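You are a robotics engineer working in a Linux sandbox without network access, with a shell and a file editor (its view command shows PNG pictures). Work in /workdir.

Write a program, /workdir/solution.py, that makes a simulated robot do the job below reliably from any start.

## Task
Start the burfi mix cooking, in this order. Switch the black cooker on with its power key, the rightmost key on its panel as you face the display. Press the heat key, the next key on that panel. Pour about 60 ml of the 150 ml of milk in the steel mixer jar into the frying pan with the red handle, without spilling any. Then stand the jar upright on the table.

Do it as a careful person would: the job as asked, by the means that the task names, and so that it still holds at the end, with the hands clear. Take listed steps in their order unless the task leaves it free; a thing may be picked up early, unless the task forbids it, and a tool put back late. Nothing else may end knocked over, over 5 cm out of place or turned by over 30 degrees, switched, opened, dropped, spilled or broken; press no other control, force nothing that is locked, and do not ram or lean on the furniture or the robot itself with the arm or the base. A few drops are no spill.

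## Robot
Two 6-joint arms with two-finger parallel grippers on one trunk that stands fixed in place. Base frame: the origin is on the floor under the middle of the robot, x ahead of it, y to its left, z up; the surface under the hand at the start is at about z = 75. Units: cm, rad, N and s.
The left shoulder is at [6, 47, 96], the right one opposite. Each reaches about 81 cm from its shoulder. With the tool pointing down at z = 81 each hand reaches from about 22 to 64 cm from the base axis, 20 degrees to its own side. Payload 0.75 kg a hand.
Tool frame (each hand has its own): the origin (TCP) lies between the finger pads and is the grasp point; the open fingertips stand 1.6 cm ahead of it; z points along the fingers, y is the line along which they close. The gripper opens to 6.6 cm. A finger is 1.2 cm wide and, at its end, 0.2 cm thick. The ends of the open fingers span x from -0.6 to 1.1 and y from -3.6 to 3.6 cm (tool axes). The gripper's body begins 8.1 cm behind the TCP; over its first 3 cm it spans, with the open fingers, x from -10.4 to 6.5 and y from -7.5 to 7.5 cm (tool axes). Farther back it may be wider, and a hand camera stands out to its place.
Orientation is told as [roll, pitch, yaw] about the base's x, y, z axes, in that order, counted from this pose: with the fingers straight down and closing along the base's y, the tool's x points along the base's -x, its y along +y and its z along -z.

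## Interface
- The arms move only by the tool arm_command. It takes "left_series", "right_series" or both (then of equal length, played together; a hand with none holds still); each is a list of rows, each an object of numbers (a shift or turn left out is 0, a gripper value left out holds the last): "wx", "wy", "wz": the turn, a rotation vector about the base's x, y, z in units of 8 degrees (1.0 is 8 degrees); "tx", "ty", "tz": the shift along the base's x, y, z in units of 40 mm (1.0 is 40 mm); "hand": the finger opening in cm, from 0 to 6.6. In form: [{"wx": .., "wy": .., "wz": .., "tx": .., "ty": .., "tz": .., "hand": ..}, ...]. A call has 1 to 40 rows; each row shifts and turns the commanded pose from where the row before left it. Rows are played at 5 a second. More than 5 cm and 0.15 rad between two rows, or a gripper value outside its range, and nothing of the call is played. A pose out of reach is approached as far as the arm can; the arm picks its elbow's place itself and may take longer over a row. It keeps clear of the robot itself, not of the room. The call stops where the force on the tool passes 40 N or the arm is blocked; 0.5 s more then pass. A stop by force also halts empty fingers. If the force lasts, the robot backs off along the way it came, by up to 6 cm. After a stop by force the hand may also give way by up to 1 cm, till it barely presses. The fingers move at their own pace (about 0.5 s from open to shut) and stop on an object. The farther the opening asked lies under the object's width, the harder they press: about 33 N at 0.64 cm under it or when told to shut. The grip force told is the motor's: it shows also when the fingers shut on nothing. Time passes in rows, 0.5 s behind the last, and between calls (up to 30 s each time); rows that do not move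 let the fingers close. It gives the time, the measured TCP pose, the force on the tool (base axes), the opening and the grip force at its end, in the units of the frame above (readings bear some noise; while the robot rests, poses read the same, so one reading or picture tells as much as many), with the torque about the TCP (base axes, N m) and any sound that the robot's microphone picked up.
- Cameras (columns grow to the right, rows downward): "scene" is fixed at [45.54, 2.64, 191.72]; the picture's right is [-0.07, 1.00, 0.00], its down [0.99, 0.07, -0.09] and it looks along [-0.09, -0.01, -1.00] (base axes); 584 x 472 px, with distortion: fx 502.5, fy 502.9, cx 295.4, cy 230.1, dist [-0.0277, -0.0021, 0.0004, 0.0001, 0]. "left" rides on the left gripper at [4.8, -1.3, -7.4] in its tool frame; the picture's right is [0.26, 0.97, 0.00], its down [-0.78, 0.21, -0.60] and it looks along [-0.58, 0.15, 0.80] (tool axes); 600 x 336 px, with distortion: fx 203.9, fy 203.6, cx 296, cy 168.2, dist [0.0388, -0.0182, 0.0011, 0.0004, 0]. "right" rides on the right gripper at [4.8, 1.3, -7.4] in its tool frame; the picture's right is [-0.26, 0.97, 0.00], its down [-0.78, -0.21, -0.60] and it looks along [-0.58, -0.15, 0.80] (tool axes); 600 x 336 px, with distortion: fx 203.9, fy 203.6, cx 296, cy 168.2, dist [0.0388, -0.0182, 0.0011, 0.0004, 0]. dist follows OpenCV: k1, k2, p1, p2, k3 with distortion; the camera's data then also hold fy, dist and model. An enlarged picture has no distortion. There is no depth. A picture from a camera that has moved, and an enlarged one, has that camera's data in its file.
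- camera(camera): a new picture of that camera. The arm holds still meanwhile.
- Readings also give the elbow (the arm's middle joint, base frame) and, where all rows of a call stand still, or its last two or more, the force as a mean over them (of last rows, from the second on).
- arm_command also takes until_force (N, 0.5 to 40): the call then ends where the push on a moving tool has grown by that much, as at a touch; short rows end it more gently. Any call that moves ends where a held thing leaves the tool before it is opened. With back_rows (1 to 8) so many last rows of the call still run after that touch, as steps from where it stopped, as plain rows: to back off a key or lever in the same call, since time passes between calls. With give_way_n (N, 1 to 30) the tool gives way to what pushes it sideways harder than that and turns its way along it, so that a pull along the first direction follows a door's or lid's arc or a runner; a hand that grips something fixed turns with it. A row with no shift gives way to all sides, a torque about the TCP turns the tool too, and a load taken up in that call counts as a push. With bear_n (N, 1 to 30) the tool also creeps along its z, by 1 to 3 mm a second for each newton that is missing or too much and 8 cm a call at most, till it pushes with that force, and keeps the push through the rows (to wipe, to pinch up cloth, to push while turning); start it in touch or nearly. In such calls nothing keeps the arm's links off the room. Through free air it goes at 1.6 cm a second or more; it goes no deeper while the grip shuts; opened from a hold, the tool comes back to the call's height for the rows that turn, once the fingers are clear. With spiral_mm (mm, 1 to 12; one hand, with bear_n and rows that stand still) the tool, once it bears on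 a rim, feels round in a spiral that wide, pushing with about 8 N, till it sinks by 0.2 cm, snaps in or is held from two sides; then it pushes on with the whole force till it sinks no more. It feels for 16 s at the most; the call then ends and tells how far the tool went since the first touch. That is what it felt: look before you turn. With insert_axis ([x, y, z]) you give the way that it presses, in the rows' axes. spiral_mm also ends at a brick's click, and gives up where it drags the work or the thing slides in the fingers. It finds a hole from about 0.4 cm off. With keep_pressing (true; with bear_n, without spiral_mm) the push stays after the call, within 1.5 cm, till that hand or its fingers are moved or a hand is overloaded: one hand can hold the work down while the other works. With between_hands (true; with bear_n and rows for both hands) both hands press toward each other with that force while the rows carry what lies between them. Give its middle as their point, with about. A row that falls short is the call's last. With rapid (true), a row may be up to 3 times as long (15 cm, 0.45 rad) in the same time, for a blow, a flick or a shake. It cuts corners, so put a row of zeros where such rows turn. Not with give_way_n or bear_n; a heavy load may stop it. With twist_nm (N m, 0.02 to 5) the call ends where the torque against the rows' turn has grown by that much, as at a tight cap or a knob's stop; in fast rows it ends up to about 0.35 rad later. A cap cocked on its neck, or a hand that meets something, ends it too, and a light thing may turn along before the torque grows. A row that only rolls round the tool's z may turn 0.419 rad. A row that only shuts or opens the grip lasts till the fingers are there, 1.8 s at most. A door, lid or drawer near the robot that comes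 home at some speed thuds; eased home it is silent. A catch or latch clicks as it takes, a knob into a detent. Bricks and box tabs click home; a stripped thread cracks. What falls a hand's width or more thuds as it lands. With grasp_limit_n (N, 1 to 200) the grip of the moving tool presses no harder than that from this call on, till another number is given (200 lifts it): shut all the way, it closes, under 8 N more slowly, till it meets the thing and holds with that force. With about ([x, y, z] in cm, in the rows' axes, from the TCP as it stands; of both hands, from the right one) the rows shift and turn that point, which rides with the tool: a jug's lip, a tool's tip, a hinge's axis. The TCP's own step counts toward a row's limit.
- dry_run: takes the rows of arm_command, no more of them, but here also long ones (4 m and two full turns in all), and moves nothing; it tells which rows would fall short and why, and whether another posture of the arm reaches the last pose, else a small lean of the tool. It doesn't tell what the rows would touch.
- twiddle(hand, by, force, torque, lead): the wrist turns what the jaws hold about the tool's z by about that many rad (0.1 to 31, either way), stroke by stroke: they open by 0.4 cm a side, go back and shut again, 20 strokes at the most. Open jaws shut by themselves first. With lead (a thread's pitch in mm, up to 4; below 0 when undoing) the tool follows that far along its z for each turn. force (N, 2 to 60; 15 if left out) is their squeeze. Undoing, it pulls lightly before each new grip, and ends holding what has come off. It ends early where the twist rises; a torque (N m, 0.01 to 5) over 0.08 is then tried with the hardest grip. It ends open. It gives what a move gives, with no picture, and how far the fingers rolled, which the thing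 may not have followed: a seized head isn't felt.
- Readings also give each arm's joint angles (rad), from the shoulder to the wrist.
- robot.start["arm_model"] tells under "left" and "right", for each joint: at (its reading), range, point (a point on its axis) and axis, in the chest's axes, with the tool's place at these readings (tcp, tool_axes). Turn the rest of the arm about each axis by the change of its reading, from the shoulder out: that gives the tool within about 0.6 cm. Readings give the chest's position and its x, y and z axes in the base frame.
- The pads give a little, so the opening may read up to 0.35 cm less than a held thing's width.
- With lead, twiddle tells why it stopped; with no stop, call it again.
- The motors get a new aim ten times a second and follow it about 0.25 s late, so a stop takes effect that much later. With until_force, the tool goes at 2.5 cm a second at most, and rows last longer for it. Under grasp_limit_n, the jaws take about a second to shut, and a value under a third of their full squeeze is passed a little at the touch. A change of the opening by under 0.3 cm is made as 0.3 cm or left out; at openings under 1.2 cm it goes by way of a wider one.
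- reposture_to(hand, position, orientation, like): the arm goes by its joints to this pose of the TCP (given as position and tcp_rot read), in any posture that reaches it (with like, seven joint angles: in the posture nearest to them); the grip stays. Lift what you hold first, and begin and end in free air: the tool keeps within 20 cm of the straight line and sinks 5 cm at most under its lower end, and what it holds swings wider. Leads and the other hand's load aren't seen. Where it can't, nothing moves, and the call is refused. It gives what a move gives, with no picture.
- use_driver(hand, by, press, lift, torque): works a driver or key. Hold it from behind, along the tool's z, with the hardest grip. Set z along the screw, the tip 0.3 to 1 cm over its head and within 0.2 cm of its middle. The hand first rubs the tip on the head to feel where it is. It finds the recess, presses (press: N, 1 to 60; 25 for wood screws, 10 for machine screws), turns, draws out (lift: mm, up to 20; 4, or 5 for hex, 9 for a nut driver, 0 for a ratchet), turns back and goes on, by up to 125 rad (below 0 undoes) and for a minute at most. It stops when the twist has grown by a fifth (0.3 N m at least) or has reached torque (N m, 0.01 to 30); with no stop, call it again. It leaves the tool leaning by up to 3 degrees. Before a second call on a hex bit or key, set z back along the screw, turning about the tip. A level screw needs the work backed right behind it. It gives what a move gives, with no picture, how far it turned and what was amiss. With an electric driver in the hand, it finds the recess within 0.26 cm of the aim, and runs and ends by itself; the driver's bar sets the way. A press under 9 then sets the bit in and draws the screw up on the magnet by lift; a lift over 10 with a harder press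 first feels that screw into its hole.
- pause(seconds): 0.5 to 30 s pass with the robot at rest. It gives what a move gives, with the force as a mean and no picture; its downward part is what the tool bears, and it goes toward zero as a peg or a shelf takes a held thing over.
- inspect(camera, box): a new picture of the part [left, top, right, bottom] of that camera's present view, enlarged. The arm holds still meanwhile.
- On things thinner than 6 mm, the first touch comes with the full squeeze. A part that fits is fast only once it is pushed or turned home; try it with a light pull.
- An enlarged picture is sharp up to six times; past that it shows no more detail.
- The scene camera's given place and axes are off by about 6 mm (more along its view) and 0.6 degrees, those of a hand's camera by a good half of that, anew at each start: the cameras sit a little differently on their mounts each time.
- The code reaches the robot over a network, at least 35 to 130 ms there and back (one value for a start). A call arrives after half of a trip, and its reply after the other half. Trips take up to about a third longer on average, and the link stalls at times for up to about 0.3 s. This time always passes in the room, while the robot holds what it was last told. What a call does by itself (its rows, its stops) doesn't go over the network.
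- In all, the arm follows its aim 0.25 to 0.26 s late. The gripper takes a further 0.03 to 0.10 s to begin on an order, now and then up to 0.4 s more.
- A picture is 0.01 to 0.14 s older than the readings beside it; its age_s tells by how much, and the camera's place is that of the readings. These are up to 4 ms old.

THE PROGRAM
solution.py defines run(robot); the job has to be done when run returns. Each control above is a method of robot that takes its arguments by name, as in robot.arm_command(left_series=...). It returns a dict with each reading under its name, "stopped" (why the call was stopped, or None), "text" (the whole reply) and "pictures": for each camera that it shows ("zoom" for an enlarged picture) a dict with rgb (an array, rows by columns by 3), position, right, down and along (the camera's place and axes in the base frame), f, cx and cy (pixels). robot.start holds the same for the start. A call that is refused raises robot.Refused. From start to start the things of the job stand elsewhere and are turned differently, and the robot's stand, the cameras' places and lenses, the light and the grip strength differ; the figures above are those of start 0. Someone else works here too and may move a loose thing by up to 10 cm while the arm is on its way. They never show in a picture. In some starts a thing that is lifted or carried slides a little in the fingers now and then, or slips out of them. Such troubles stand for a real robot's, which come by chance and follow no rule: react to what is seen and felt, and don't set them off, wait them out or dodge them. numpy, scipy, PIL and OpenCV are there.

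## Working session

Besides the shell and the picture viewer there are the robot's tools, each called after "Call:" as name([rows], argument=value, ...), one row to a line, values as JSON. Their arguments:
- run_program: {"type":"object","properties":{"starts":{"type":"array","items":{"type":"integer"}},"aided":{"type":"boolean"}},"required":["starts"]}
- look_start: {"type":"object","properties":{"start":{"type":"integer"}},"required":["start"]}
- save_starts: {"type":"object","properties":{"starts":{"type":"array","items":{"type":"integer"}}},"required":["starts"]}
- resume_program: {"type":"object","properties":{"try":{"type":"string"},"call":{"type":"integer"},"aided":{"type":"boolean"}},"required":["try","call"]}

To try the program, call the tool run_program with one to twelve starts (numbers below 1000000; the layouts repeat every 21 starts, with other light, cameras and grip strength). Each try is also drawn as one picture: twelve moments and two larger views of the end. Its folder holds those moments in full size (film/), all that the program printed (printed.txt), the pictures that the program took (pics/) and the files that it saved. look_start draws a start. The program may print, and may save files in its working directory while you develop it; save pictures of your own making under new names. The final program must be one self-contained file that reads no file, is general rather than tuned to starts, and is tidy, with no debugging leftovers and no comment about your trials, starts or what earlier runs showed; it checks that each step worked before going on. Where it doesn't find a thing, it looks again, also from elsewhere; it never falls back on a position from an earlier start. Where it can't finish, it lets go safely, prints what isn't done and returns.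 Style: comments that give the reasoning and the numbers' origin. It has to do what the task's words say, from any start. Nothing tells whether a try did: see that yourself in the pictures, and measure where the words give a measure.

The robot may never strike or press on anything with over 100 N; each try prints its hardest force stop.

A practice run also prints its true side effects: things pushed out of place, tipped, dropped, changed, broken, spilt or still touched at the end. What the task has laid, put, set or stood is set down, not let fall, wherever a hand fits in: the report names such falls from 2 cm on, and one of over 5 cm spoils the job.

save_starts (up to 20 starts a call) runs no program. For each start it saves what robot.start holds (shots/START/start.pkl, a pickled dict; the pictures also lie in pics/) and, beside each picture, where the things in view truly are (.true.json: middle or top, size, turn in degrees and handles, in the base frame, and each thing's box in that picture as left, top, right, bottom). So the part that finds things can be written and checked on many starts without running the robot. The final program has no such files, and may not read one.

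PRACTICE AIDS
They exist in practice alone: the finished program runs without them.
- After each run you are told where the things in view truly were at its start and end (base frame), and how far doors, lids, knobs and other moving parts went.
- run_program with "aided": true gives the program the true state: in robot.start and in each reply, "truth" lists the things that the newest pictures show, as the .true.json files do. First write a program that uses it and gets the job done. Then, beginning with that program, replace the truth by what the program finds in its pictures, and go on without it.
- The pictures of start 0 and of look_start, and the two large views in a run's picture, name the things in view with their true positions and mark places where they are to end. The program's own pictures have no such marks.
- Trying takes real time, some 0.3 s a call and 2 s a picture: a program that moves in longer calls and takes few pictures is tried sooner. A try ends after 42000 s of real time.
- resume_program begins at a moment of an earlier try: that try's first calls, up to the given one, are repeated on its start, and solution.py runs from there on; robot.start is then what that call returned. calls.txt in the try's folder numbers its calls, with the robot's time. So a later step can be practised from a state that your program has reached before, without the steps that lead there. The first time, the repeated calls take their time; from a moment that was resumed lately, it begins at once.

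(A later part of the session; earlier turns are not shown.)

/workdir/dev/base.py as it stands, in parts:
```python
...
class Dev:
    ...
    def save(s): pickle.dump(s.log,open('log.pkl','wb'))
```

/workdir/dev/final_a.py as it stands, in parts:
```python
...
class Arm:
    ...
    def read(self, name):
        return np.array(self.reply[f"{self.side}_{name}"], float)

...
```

View /workdir/runs/028_start434/film.png

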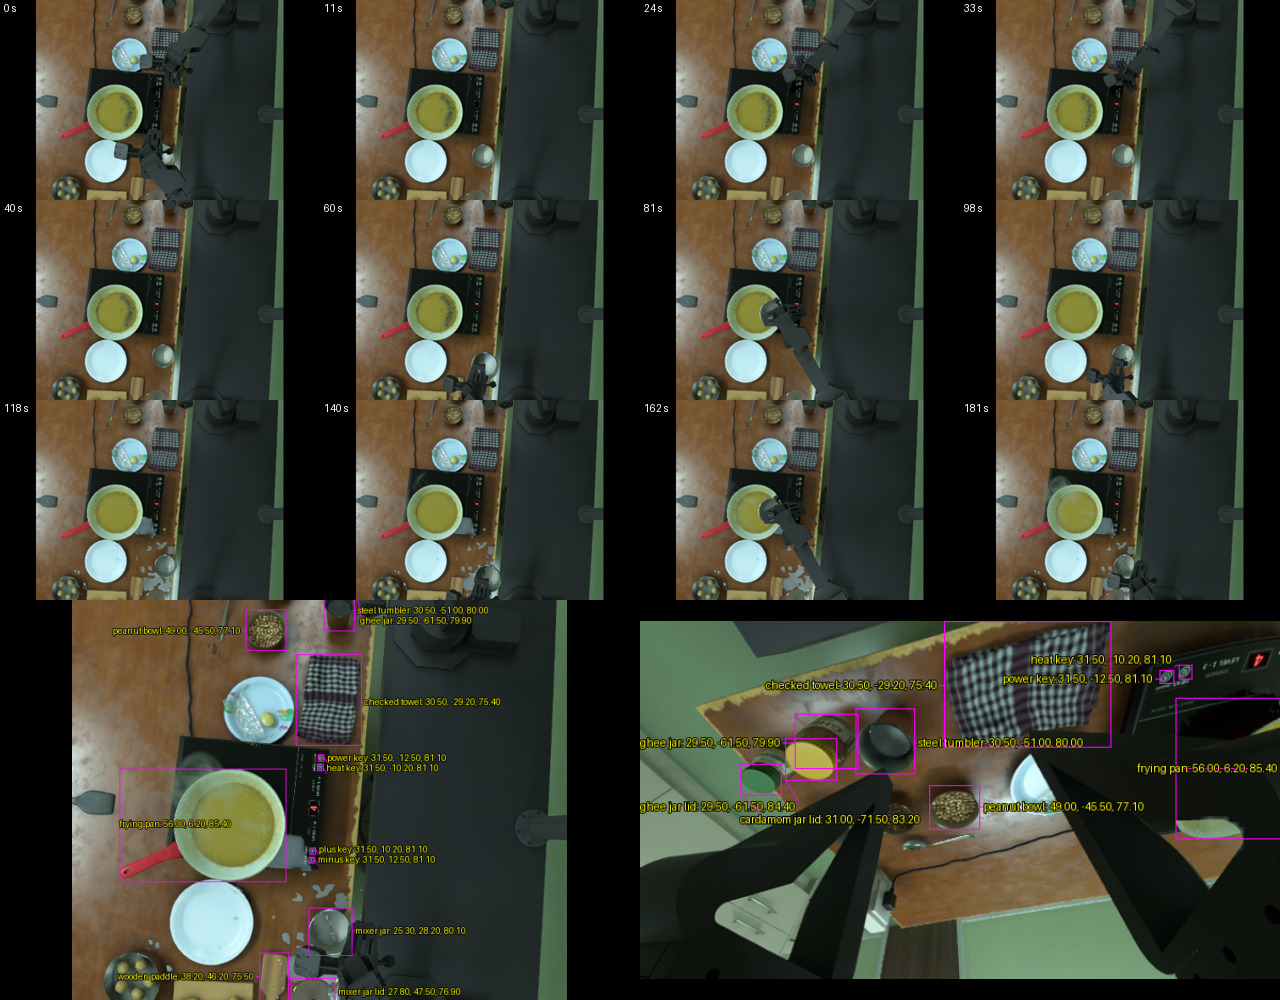

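```bash
cd /workdir; ls runs/028_start431 runs/028_start431/film; ls runs/028_start431/pics | grep png | tr '\n' ' '; echo; cat runs/028_start434/calls.txt | sed -n 44,75p | tr '\n' ';'; echo; cat runs/028_start431/calls.txt | sed -n 44,75p | tr '\n' ';'; echo; cat dev/p/e_arm.py; cat dev/p/f_keys.py
```

```text
runs/028_start431:
calls.txt
film
film.png
pics
printed.txt
solution.py

runs/028_start431/film:
00_0s.png
01_10s.png
02_14s.png
03_23s.png
04_26s.png
05_33s.png
06_38s.png
07_45s.png
08_58s.png
09_71s.png
10_87s.png
11_99s.png
000_left.png 000_right.png 000_scene.png 001_left.png 002_right.png 006_left.png 009_right.png 010_scene.png 011_scene.png 012_zoom.png 014_scene.png 016_zoom.png 018_scene.png 019_zoom.png 020_zoom.png 022_zoom.png 027_scene.png 028_zoom.png 030_scene.png 031_zoom.png 032_zoom.png 034_zoom.png 039_scene.png 040_zoom.png 045_scene.png 047_left.png 048_zoom.png 051_zoom.png 053_zoom.png 058_zoom.png 059_scene.png 064_zoom.png 065_scene.png 070_zoom.png 082_left.png 083_zoom.png 
44 44.1 s inspect;45 47.0 s arm_command;46 47.1 s inspect;47 49.6 s arm_command;48 49.7 s inspect;49 50.8 s arm_command;50 55.4 s arm_command;51 60.0 s arm_command;52 60.1 s inspect;53 60.5 s camera;54 67.9 s arm_command;55 69.8 s arm_command;56 72.3 s pause;57 72.5 s inspect;58 72.8 s camera;59 75.0 s arm_command;60 81.4 s arm_command;61 86.4 s arm_command;62 86.5 s inspect;63 89.3 s arm_command;64 90.9 s arm_command;65 91.7 s arm_command;66 92.5 s arm_command;67 93.3 s arm_command;68 95.3 s arm_command;69 97.5 s arm_command;70 99.1 s arm_command;71 99.2 s camera;72 99.3 s inspect;73 102.2 s arm_command;74 102.3 s inspect;75 104.8 s arm_command;
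44 42.6 s inspect;45 45.4 s arm_command;46 45.4 s inspect;47 47.7 s arm_command;48 47.7 s inspect;49 48.8 s arm_command;50 53.5 s arm_command;51 58.0 s arm_command;52 58.1 s inspect;53 58.3 s camera;54 66.0 s arm_command;55 67.7 s arm_command;56 70.2 s pause;57 70.3 s inspect;58 70.6 s camera;59 72.4 s arm_command;60 78.8 s arm_command;61 83.8 s arm_command;62 83.8 s inspect;63 86.8 s arm_command;64 88.3 s arm_command;65 89.1 s arm_command;66 89.8 s arm_command;67 90.6 s arm_command;68 91.3 s arm_command;69 94.9 s arm_command;70 97.1 s arm_command;71 98.6 s arm_command;72 98.7 s camera;73 98.7 s inspect;
# -------------------------------------------------------------------------------------- arms

def ease(count):
    """Fractions of a move, one to a row, that start and end softly."""
    return 0.5 - 0.5 * np.cos(np.pi * np.arange(1, count + 1) / count)


def zoom(robot, camera, whole, points):
    """An enlarged picture of the part of the camera's whole view that shows these points."""
    pixels = np.clip(whole.pixel(points), 0, whole.size)
    low, high = pixels.min(0), pixels.max(0)
    half = whole.size / 2 * max(((high - low) / whole.size).max(), 1 / 6)
    middle = np.clip((low + high) / 2, half, whole.size - half)
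    box = [int(edge) for edge in np.r_[middle - half, middle + half]]
    return robot.inspect(camera=camera, box=box)["pictures"]["zoom"]


def overhead(robot, points=None):
    """The overhead camera's whole view, or an enlarged one of these points."""
    whole = View(robot.camera(camera="scene")["pictures"]["scene"])
    return whole if points is None else View(zoom(robot, "scene", whole, points))


class Arm:
    """One arm with its camera. A pose is the TCP's place and the tool's axes as columns."""

    def __init__(self, robot, side):
        self.robot, self.side = robot, side
        self.reply = robot.start
        self.aim = self.pose()              # rows count from the commanded pose, so keep it
        self.mount = np.zeros(3)            # the error in the camera's given place, tool axes
        self.lens = View(robot.camera(camera=side)["pictures"][side])
        self.lens_pose = self.pose()

    def read(self, name):
        return np.array(self.reply[f"{self.side}_{name}"], float)

    def pose(self):
        return self.read("position"), Rotation.from_euler("xyz", self.read("tcp_rot")).as_matrix() @ TOOL_DOWN

    def play(self, poses, widths=(), **options):
        """Go through the poses, a row each. False if the arm was stopped or fell short."""
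        rows = []
        for place, axes in poses:
            step = np.r_[(place - self.aim[0]) / 4, turn_of(axes @ self.aim[1].T) / np.radians(8)]
            rows.append(dict(zip(("tx", "ty", "tz", "wx", "wy", "wz"), map(float, step))))
            self.aim = place, axes
        for row, width in zip(rows, widths):
            row["hand"] = float(width)
        for first in range(0, len(rows), 40):
            self.reply = self.robot.arm_command(**{self.side + "_series": rows[first:first + 40]}, **options)
            if self.reply["stopped"] or "out of reach" in self.reply["text"]:
                self.aim = self.pose()
                if "left the tool" in str(self.reply["stopped"]):
                    raise Slipped("the jar slipped out of the fingers")
                return False
        return True

    def path(self, place, axes, speed, pivot=np.zeros(3)):
        """Poses from the aim to the given one; the tool's point pivot goes straight, at speed cm/s."""
        start, end = self.aim[0] + self.aim[1] @ pivot, place + axes @ pivot
        swing = turn_of(axes @ self.aim[1].T)
        # An eased move peaks at 1.57 times its mean rate. A radian is given the time of 20 cm,
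        # but a row may turn only 0.15 rad.
        seconds = 1.57 * max(length(end - start) / speed, length(swing) / min(speed / 20, 0.7))
        frames = [(f, turn(f * swing) @ self.aim[1]) for f in ease(max(2, int(np.ceil(5 * seconds))))]
        return [(start + f * (end - start) - frame @ pivot, frame) for f, frame in frames]

    def move(self, place, axes, speed=14, widths=(), pivot=np.zeros(3)):
        """Move through free air. Friction alone can trip the force stop, so one stop is forgiven."""
        for _ in range(2):
            if self.play(self.path(place, axes, speed, pivot), widths):
                return
        raise Trouble(f"the {self.side} arm can't go on: {self.reply['stopped'] or 'out of reach'}")

    def corrected(self, place, axes):
        """The command that would bring the soft joints to this pose, by what they lag now."""
        now_place, now_axes = self.pose()
        return place + self.aim[0] - now_place, axes @ now_axes.T @ self.aim[1]

    def grip(self, *widths):
        return self.play([self.aim] * len(widths), widths)

    def wait(self, seconds):
        self.reply = self.robot.pause(seconds=seconds)

    def look(self, points=None):
        """The camera's whole view, or an enlarged one of these points, less the fingers."""
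        place, axes = self.pose()
        if points is None:
            picture = self.robot.camera(camera=self.side)["pictures"][self.side]
        else:
            as_then = self.lens_pose[0] + ((points - place) @ axes - self.mount) @ self.lens_pose[1].T
            picture = zoom(self.robot, self.side, self.lens, as_then)
        view = View(picture, axes @ self.mount)
        for side in (-1, 1):
            finger = (FINGER[FINGER[:, 2] > -5] + [0.1, self.read("width") / 2, 0]) * [1, side, 1]
            view.cover(place + finger @ axes.T)
        return view

    def park(self):
        """Stand high and to the side, out of the overhead camera's way, with the fingers open."""
        place, axes = self.aim
        self.move(np.r_[place[:2], max(place[2], PARK_Z - 6)], axes)
        self.move(np.array([24, 58 if self.side == "left" else -42, PARK_Z]), TOOL_DOWN, 20, [6.6])

    def find_fingers(self):
        """The camera sits up to 9 mm off its given place; the open fingers show by how much."""
        for _ in range(3):
            place, axes = self.pose()
            view = View(self.robot.camera(camera=self.side)["pictures"][self.side])
            offset, score = fit_fingers(view, place, axes, self.read("width"))
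            if score > 1.25:                # true fits give 1.35 and more
                self.mount = -offset
                return
            self.move(self.aim[0] + [4, 0, 0], self.aim[1])     # for another background
        print(f"The {self.side} fingers don't show clearly; its camera's place is taken as given.")


# -------------------------------------------------------------------------------------- keys

KEY_LEAN = np.radians(20)   # leaned so, the fingers' corner that the camera sees is the lowest


def survey(arm):
    """The pan's middle and handle, the key pair and the cooker's yaw, from above or from a hand."""
    for view in views_of_worktop(arm):
        pan = find_pan(view)
        cooker = pan and find_cooker(view, pan[0])
        if cooker:
            middle, yaw = cooker
            # Either end could be the panel: the key rings tell.
            for way in (yaw, yaw + np.pi):
                guess = middle + turn(way * UP) @ KEY_PAIR
                keys = find_keys(overhead(arm.robot, guess + 7 * RING), guess, way, 3)
                if keys:                    # the range is poor from up there: back onto the glass
                    ray = keys[0] - view.place
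                    return pan, view.place + ray * (GLASS_Z - view.place[2]) / ray[2], keys[1]
            return pan, middle + turn(yaw * UP) @ KEY_PAIR, yaw
    raise Trouble("the cooker with the red-handled pan wasn't found")


def pan_is_at(robot, middle):
    seen = find_pan(overhead(robot))
    return bool(seen) and length(seen[0] - middle) < 2


def views_of_worktop(arm):
    """The overhead view, and after it the hand's views from a few places on its side."""
    yield overhead(arm.robot)
    for x, y, z in ((28, 22, 112), (22, 10, 108), (32, 40, 112)):
        arm.move(np.array([x, y if arm.side == "left" else -y, z]), turn([0, 0.35, 0]) @ TOOL_DOWN)
        yield arm.look()
    arm.park()


def key_postures(pan, key):
    """Tool axes for pressing, with the most room from the pan and its handle first."""
    middle, handle = pan
    body = [(x, y, -8.1) for x in np.linspace(-10.4, 6.5, 6) for y in np.linspace(-7.5, 7.5, 6)]
    hand = np.r_[body, FINGER, FINGER * [1, -1, 1]] - FINGERTIP
    bar = middle + np.linspace(PAN_R * level(handle), HANDLE_END * level(handle) + 2 * UP, 12)

    def posture(yaw):
        return turn(yaw * UP) @ turn([0, -KEY_LEAN, 0]) @ TOOL_DOWN

    def merit(yaw):
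        points = (key + hand @ posture(yaw).T)[:, None]
        room = min(length(points - middle - PAN_R * RING).min(), length(points - bar).min() - 1.6)
        return min(room, 3.0) - 0.3 * abs(yaw - 0.5)    # the wrist is at ease near 0.5 rad

    yaws = sorted(np.arange(-0.7, 1.8, 0.1), key=merit, reverse=True)
    chosen = []
    for yaw in yaws:                        # far enough apart to get out of a lamp's glare
        if merit(yaw) > min(1.0, merit(yaws[0]) - 0.1) and all(abs(yaw - y) > 0.35 for y in chosen):
            chosen.append(yaw)
    return [posture(yaw) for yaw in chosen[:3]]


class Panel:
    """The cooker's keys as one hand sees and presses them."""

    def __init__(self, arm):
        self.arm = arm
        self.middle = self.yaw = None       # the key pair, and the way that the cooker faces
        self.window = None                  # the display, as the overhead camera has it
        self.axes = None                    # the tool's, for pressing

    def locate(self):
        """Bring the hand over the keys and find them in its camera. Gives the pan's middle.

        If the keys aren't there, or someone has moved the pan, the worktop is surveyed anew.
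        """
        arm = self.arm
        for again in (False, True):
            pan, self.middle, self.yaw = survey(arm)
            self.window = self.middle + turn(self.yaw * UP) @ DISPLAY
            for self.axes in key_postures(pan, self.key(HEAT)):
                arm.move(self.above(0, 14), self.axes, 20, [0])
                if not (again or pan_is_at(arm.robot, pan[0])):
                    break
                arm.move(self.above(0, 6), self.axes)
                if self.sight(4.5):
                    return pan[0]
                arm.move(self.above(0, 14), self.axes)
            arm.park()
        raise Trouble("the keys weren't found")

    def key(self, which):
        return self.middle + which * level(self.yaw + np.pi / 2)

    def above(self, which, height):
        return self.key(which) + height * UP - self.axes @ FINGERTIP

    def sight(self, doubt):
        found = find_keys(self.arm.look(self.middle + (doubt + 2.5) * RING), self.middle, self.yaw, doubt)
        if found:
            self.middle, self.yaw = found
        return bool(found)

    def push(self, which, force):
        """Bring the fingertip down on a key and off it again. True if the key clicked.

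        The readings' errors hardly change over the last centimetres, so a low look that the
        fingers or a glare spoil can be done without.
        """
        arm = self.arm
        for height in (2.0, 1.0):
            self.sight(1.0)
            arm.move(arm.corrected(self.above(which, height), self.axes)[0], arm.aim[1], 4)
        place, axes = arm.aim
        # The arm yields about a centimetre to 12 N, so the rows may go that far below the key.
        down = [(place - depth * UP, axes) for depth in np.arange(0.25, 1.6 + force / 12, 0.25)]
        back = [(down[-1][0] + rise * UP, axes) for rise in (1.0, 2.0, 3.0)]
        arm.play(down + back, until_force=force, back_rows=len(back))
        arm.aim = arm.pose()
        return "click" in arm.reply["text"]

    def display(self, which):
        """With the hand over a key: where the display's window is lit, and where it shows dark."""
        self.arm.move(*self.arm.corrected(self.above(which, 3.5), self.axes), 8)
        view = overhead(self.arm.robot, self.window + 4 * RING)
        r, g, _ = np.moveaxis(view.colours(grid(self.window, 0.8, 15)), -1, 0)
        return r > 170, (r < 110) & (r > 1.5 * g)

    def press(self, which):
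        """Press a key until it has worked, and no oftener: the power key also switches off.

        It has worked when the display changes. Where the pan or the arm hides the display, the
        key's click has to do.
        """
        lit_before, dark = self.display(which)
        in_view = (lit_before | dark).mean() > 0.8 and dark.mean() > 0.3
        for force in (10, 16, 24):
            clicked = self.push(which, force)
            lit, dark = self.display(which)
            changed = (lit != lit_before).mean() > 0.1
            if in_view and changed or clicked and not (which == POWER and dark.mean() > 0.95):
                return
        raise Trouble("a key doesn't answer")

    def leave(self):
        self.arm.move(self.above(0, 14), self.axes)
        self.arm.park()
```

```bash
cd /workdir; mkdir -p view; cat > dev/t40.py <<'E'
import sys,glob,numpy as np
from PIL import Image,ImageDraw
run=sys.argv[1]; ks=sys.argv[2:]
tiles=[]
for k in ks:
    f=sorted(glob.glob(f'runs/{run}_start{k}/film/*.png'))[-1]
    im=Image.open(f).convert('RGB')
    a=(np.asarray(im)/255.)**0.75
    im=Image.fromarray((a*255).astype('uint8')); ImageDraw.Draw(im).text((4,4),k,fill=(255,255,0)); tiles.append(im)
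w,h=tiles[0].size; print(w,h)
c=3; r=(len(tiles)+c-1)//c
o=Image.new('RGB',(c*w,r*h))
for i,t in enumerate(tiles): o.paste(t,((i%c)*w,(i//c)*h))
o.save(f'view/ends_{run}.png')
tiles=[]
for k in ks:
    z=sorted(glob.glob(f'runs/{run}_start{k}/pics/*_zoom.png'))
    L=sorted(glob.glob(f'runs/{run}_start{k}/pics/*_left.png'))
    n=[int(x.split('/')[-1][:3]) for x in L]; first=[x for x in n if x>20][0]
    pre=[x for x in z if int(x.split('/')[-1][:3])<first][-1]
    j0=[x for x in z if int(x.split('/')[-1][:3])>first][0]
    row=Image.new('RGB',(200+2*285,160))
    row.paste(Image.open(pre).convert('RGB').resize((200,160)),(0,0))
    row.paste(Image.open(j0).convert('RGB').resize((285,160)),(200,0))
    row.paste(Image.open(z[-1]).convert('RGB').resize((285,160)),(485,0))
    ImageDraw.Draw(row).text((4,4),k,fill=(255,255,0)); tiles.append(row)
w,h=tiles[0].size;c=2;r=(len(tiles)+1)//2
o=Image.new('RGB',(c*w,r*h))
for i,t in enumerate(tiles): o.paste(t,((i%c)*w,(i//c)*h))
o.save(f'view/gauges_{run}.png')
E
python dev/t40.py 028 431 432 433 435 436 437 438 439 440
```

```text
640 400
```

View /workdir/view/ends_028.png

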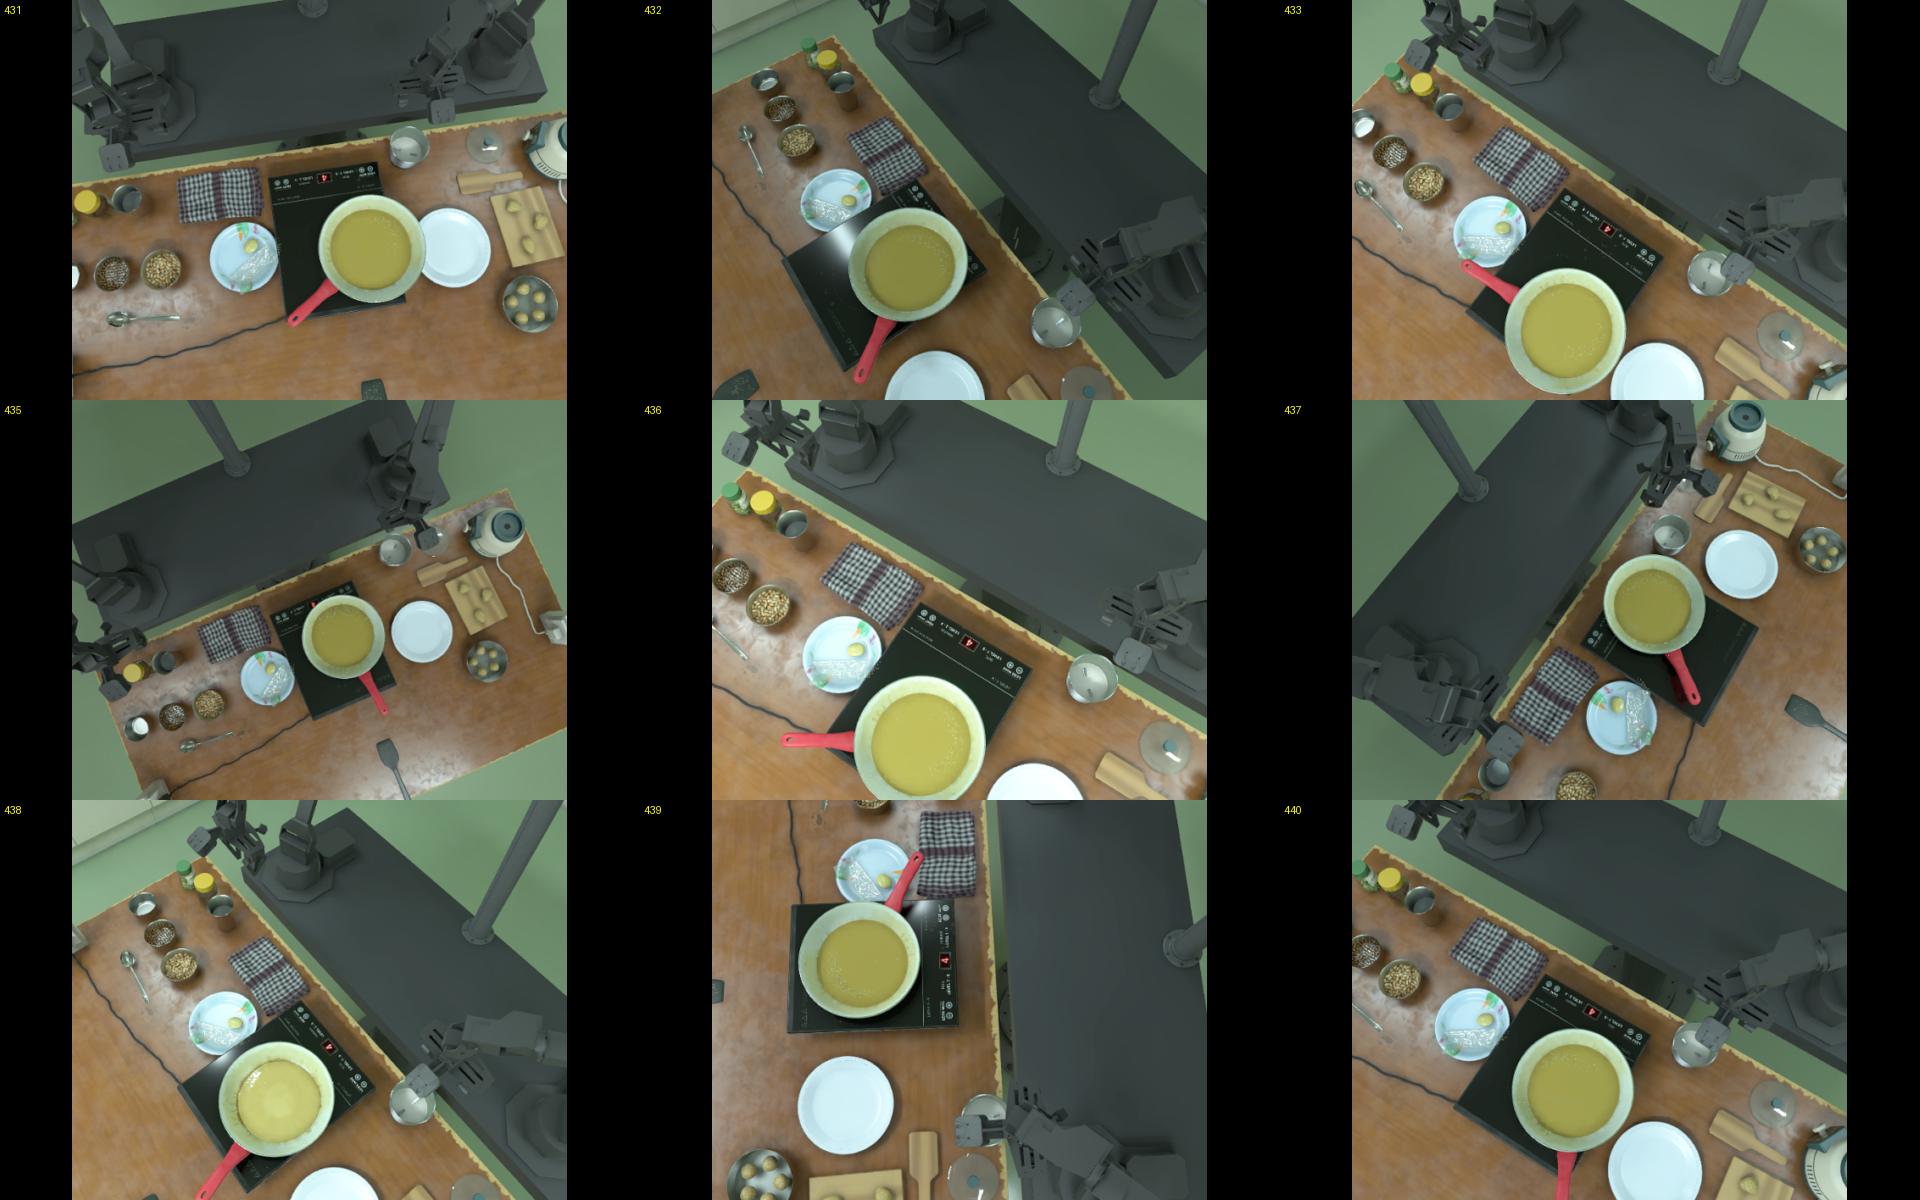

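View /workdir/view/gauges_028.png

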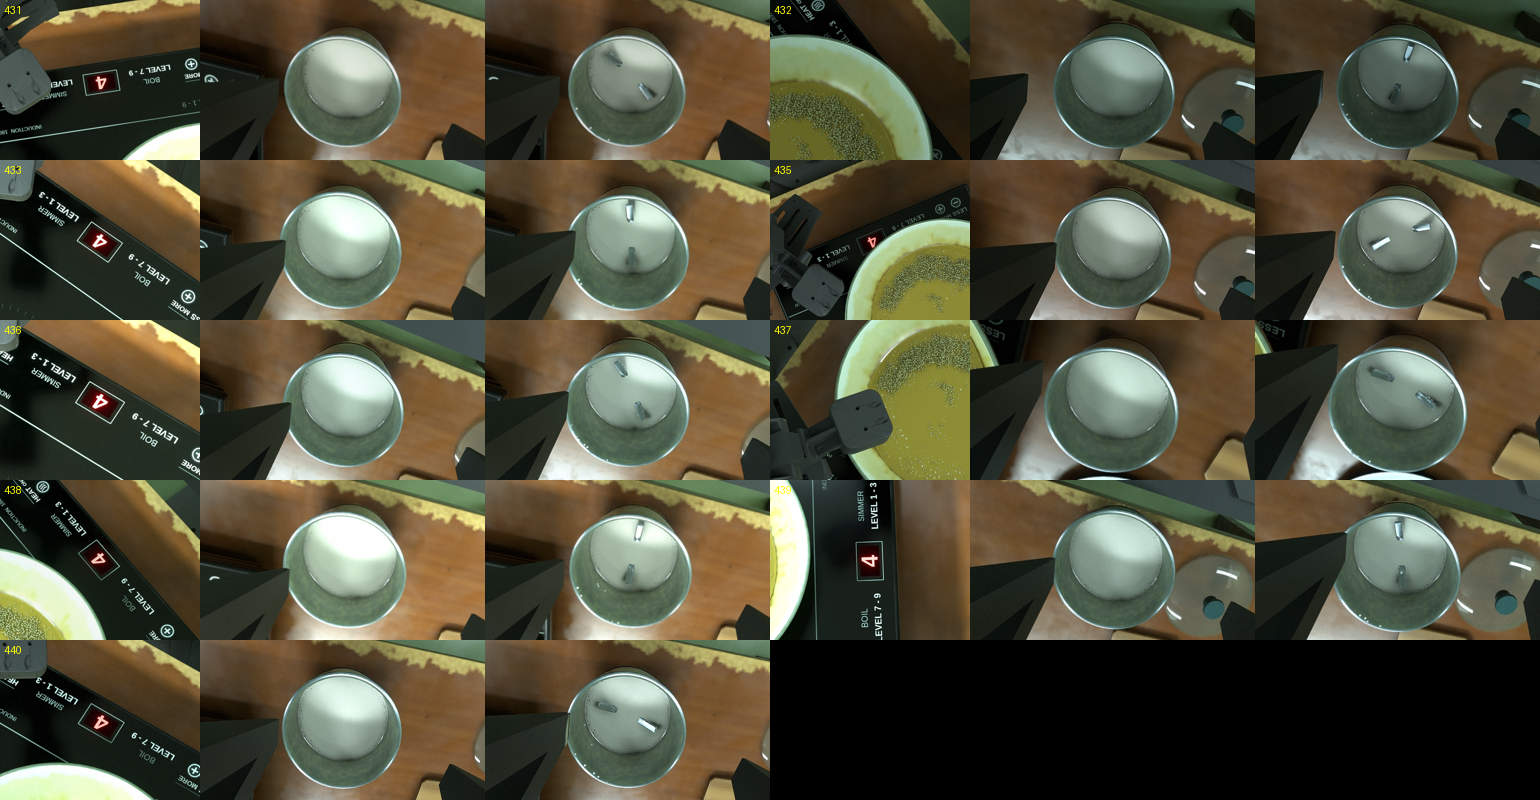

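```bash
cd /workdir; python - <<'E'
from PIL import Image
import numpy as np,glob
o=Image.new('RGB',(1500,1000))
for i,k in enumerate((432,437)):
    im=Image.open(f'runs/028_start{k}/film.png').convert('RGB').crop((1080,610,1280,780)).resize((600,500),Image.LANCZOS)
    L=Image.open(sorted(glob.glob(f'runs/028_start{k}/pics/*_left.png'))[-1]).convert('RGB').resize((900,500),Image.LANCZOS)
    g=lambda m:Image.fromarray(((np.asarray(m)/255.)**0.7*255).astype('uint8'))
    o.paste(g(im),(0,i*500)); o.paste(g(L),(600,i*500))
o.save('view/hidden_028.png')
E
cmp solution.py runs/028_start440/solution.py && echo "same file as tried"; grep -nE "open\(|pickle|truth|\.json|imwrite|\.save\(" solution.py; sed -n 1,40p solution.py
```

```text
same file as tried
"""Switch the cooker on, press its heat key, pour 60 ml of milk into the pan, stand the jar up.

The right hand presses the keys with its shut fingertips. The left hand pinches the jar by its
wall, since the jar is wider than the gripper opens. The joints' readings are off by up to a
centimetre and some degrees, so the overhead camera only says roughly where things are: every
fine move is measured in the hand's own camera, and the milk is gauged there from its shoreline.

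Units: cm, rad, N, ml. Lengths of things were measured in camera pictures.
"""
import cv2
import numpy as np
from scipy.spatial.transform import Rotation

UP = np.array([0.0, 0.0, 1.0])
TOOL_DOWN = np.diag([-1.0, 1.0, -1.0])      # the tool's axes at roll = pitch = yaw = 0
FINGERTIP = np.array([0.92, 0.0, 1.5])      # tool axes: the fingers' corner on the camera's side
# Points on one finger (y from its inner face); it widens from the tip toward the gripper's body.
FINGER = np.array([FINGERTIP + corner for s in range(8) for corner in (
    (0.15 * s, 0, -s), (0.15 * s, 0.68 * s, -s), (-0.93 - 0.49 * s, 0.17 * s, -s), (-0.93 - 0.49 * s, 0.68 * s, -s))])
TABLE_Z = 75.0

# The cooker, in its own axes: x away from whoever faces the display, y to their left.
COOKER_HALF = np.array([18.8, 15.0])
GLASS_Z = TABLE_Z + 6.2
KEY_PAIR = np.array([-16.7, -11.35, 0.0])   # midway between the power key and the heat key
POWER, HEAT = -1.15, 1.15                   # their places along y from there
KEY_RING = 0.61                             # radius of the white ring printed on a key
DISPLAY = np.array([0.4, 11.35, 0.0])       # from KEY_PAIR

# The pan as it stands on the cooker.
PAN_R, PAN_Z = 12.75, GLASS_Z + 5.5         # rim
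MIX_R, MIX_Z = 9.5, GLASS_Z + 1.5           # what lies in it
HANDLE_END, HANDLE_Z = 24.0, GLASS_Z + 8.3

# The jar. Its own axes start in the middle of its mouth, z up.
RIM_R, BEAD = 4.935, 0.115                  # the rolled rim: middle line and half thickness
JAR_H, FOOT_R = 10.1, 4.4
WALL_R, TAPER, DEPTH = 4.93, 0.103, 7.11    # the inside: radius at the mouth, loss per cm, depth

POUR_ML = 60.0
```

View /workdir/view/hidden_028.png

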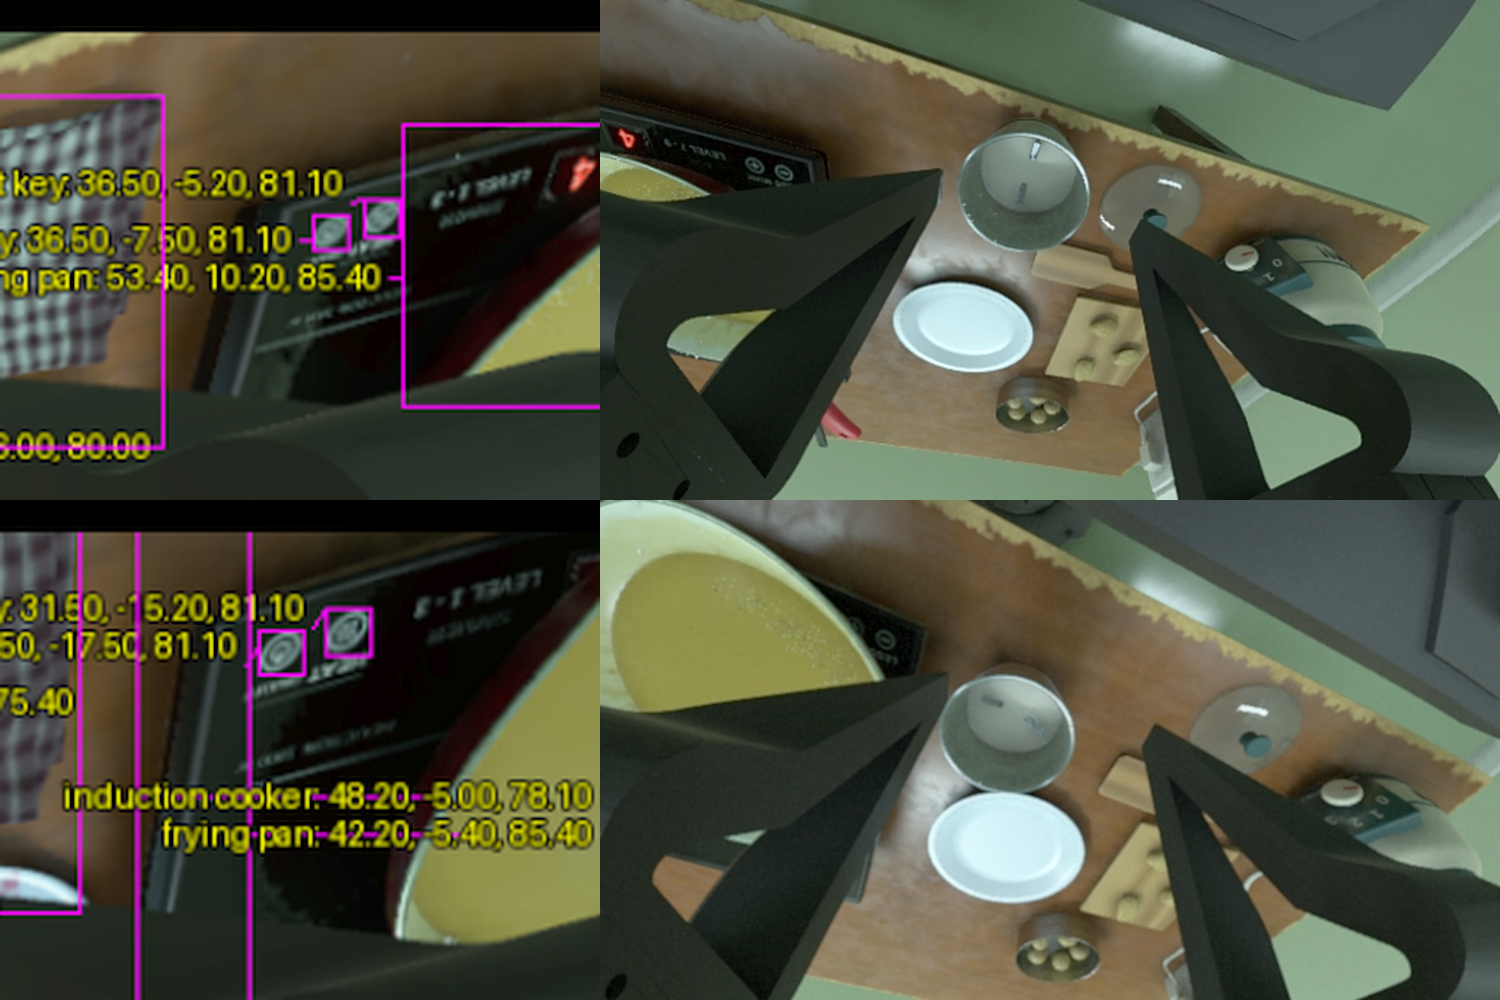

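```bash
cd /workdir; cmp solution.py dev/final_a.py && echo backed-up; sed -n 30,45p runs/028_start437/calls.txt | tr '\n' ';'; cat > solution.py <<'E'
def run(robot):
    for _ in range(7):
        r = robot.pause(seconds=30)
        print([l for l in r["text"].splitlines() if "heard" in l or l.startswith("time")])
    robot.camera(camera="scene")
E
```

```text
backed-up
30 27.3 s inspect;31 29.2 s arm_command;32 29.3 s inspect;33 30.8 s arm_command;34 34.0 s arm_command;35 35.0 s arm_command;36 35.1 s camera;37 35.2 s inspect;38 37.0 s arm_command;39 38.1 s arm_command;40 41.1 s arm_command;41 41.2 s camera;42 45.2 s arm_command;43 45.3 s camera;44 45.5 s inspect;45 48.3 s arm_command;
```

Call:
resume_program(try="028_start437", call=41)

```text
start 437: the program ran to its end; ended at 256 s after 8 calls; force stops 0; side effects: harm booked: scorched (pan, law cook: 0.0 to 0.3397); picture: runs/029_start437/film.png
truly, at the start (base frame, cm): power key middle [31.5, -17.5, 81.1], slid to -0.0 (shut 0.0, open 0.0); heat key middle [31.5, -15.2, 81.1], slid to -0.0 (shut 0.0, open 0.0); mixer jar middle [33.7, 18.6, 80.1], turned -28.0 degrees; frying pan middle [42.2, -5.4, 85.4], turned -68.0 degrees; induction cooker middle [48.2, -5.0, 78.1], turned 90.0 degrees; checked towel middle [30.5, -34.2, 75.4], its own corners [[36.2, -44.8, 75.1], [36.0, -22.4, 75.1], [24.1, -24.0, 76.3], [24.4, -45.9, 75.7]], 34% lying open; ghee lump middle [46.2, -27.2, 76.3]; flowered plate middle [48.7, -29.1, 76.0], turned 90.0 degrees; polythene sheet middle [52.3, -26.7, 76.4], its own corners [[58.5, -30.9, 77.1], [51.3, -19.4, 77.6], [51.4, -20.7, 77.7], [56.8, -30.8, 79.7]], 44% lying open; white plate middle [54.9, 25.5, 76.0], turned 90.0 degrees
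truly, at the end (base frame, cm): power key middle [31.5, -17.5, 81.1], slid to -0.0 (shut 0.0, open 0.0); heat key middle [31.5, -15.2, 81.1], slid to -0.0 (shut 0.0, open 0.0); mixer jar middle [33.7, 18.6, 80.1], turned -28.0 degrees; frying pan middle [42.2, -5.4, 85.4], turned -68.0 degrees; speed knob middle [28.4, 52.7, 80.0], turned to 0.0 degrees (shut 0.0, open 120.0); mixer grinder middle [33.3, 61.3, 81.6], turned -30.0 degrees; steel tumbler middle [30.5, -56.0, 80.0], turned 90.0 degrees; checked towel middle [30.5, -34.2, 75.4], its own corners [[36.2, -44.8, 75.1], [36.0, -22.4, 75.1], [24.1, -24.0, 76.3], [24.4, -45.9, 75.7]], 34% lying open; mixer jar lid middle [27.8, 42.5, 76.9], turned 90.0 degrees; ghee jar lid middle [29.5, -66.5, 84.4], turned -110.0 degrees; ghee jar middle [29.5, -66.5, 79.9], turned -110.0 degrees; wooden paddle middle [38.2, 41.3, 75.5], turned 90.0 degrees; burfi portion middle [46.7, 44.9, 77.1]; peanut bowl middle [49.0, -50.5, 77.1], turned 90.0 degrees; ghee lump middle [46.2, -27.2, 76.3]; burfi portion middle [52.3, 50.8, 77.2]
truly, parts that move: power key slides from 0 (shut) to 0 (open) mm: -0 at the start, -0 to -0 on the way, -0 at the end; heat key slides from 0 (shut) to 0 (open) mm: -0 at the start, -0 to -0 on the way, -0 at the end; speed knob turns from 0 (shut) to 120 (open) degrees: 0 at the start, 0 to 0 on the way, 0 at the end
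['time: 71.8']
['time: 102.5']
['time: 133.1']
['time: 163.7']
['time: 194.3']
['time: 224.9']
['time: 255.5']
```

```bash
cd /workdir; cp dev/final_a.py solution.py; cmp solution.py runs/028_start440/solution.py && cmp solution.py runs/027_start420/solution.py && echo "identical to the file of both final runs"; python -c "import ast;ast.parse(open('solution.py').read());print('parses')"; wc -l solution.py; cat runs/027_*/printed.txt runs/028_*/printed.txt | sort | uniq -c
```

```text
identical to the file of both final runs
parses
953 solution.py
      1 Both keys were pressed, 54 ml were poured, and the jar stands upright.
      3 Both keys were pressed, 55 ml were poured, and the jar stands upright.
      2 Both keys were pressed, 60 ml were poured, and the jar stands upright.
      1 Both keys were pressed, 61 ml were poured, and the jar stands upright.
      3 Both keys were pressed, 62 ml were poured, and the jar stands upright.
      3 Both keys were pressed, 63 ml were poured, and the jar stands upright.
      3 Both keys were pressed, 64 ml were poured, and the jar stands upright.
      1 Both keys were pressed, 65 ml were poured, and the jar stands upright.
      1 Both keys were pressed, 66 ml were poured, and the jar stands upright.
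      1 Both keys were pressed, 67 ml were poured, and the jar stands upright.
      2 Stopped, because the jar wasn't found standing upright on the table. Not done: pouring the milk and standing the jar.
      3 The jar slipped out of the fingers; milk may have been spilled.
```

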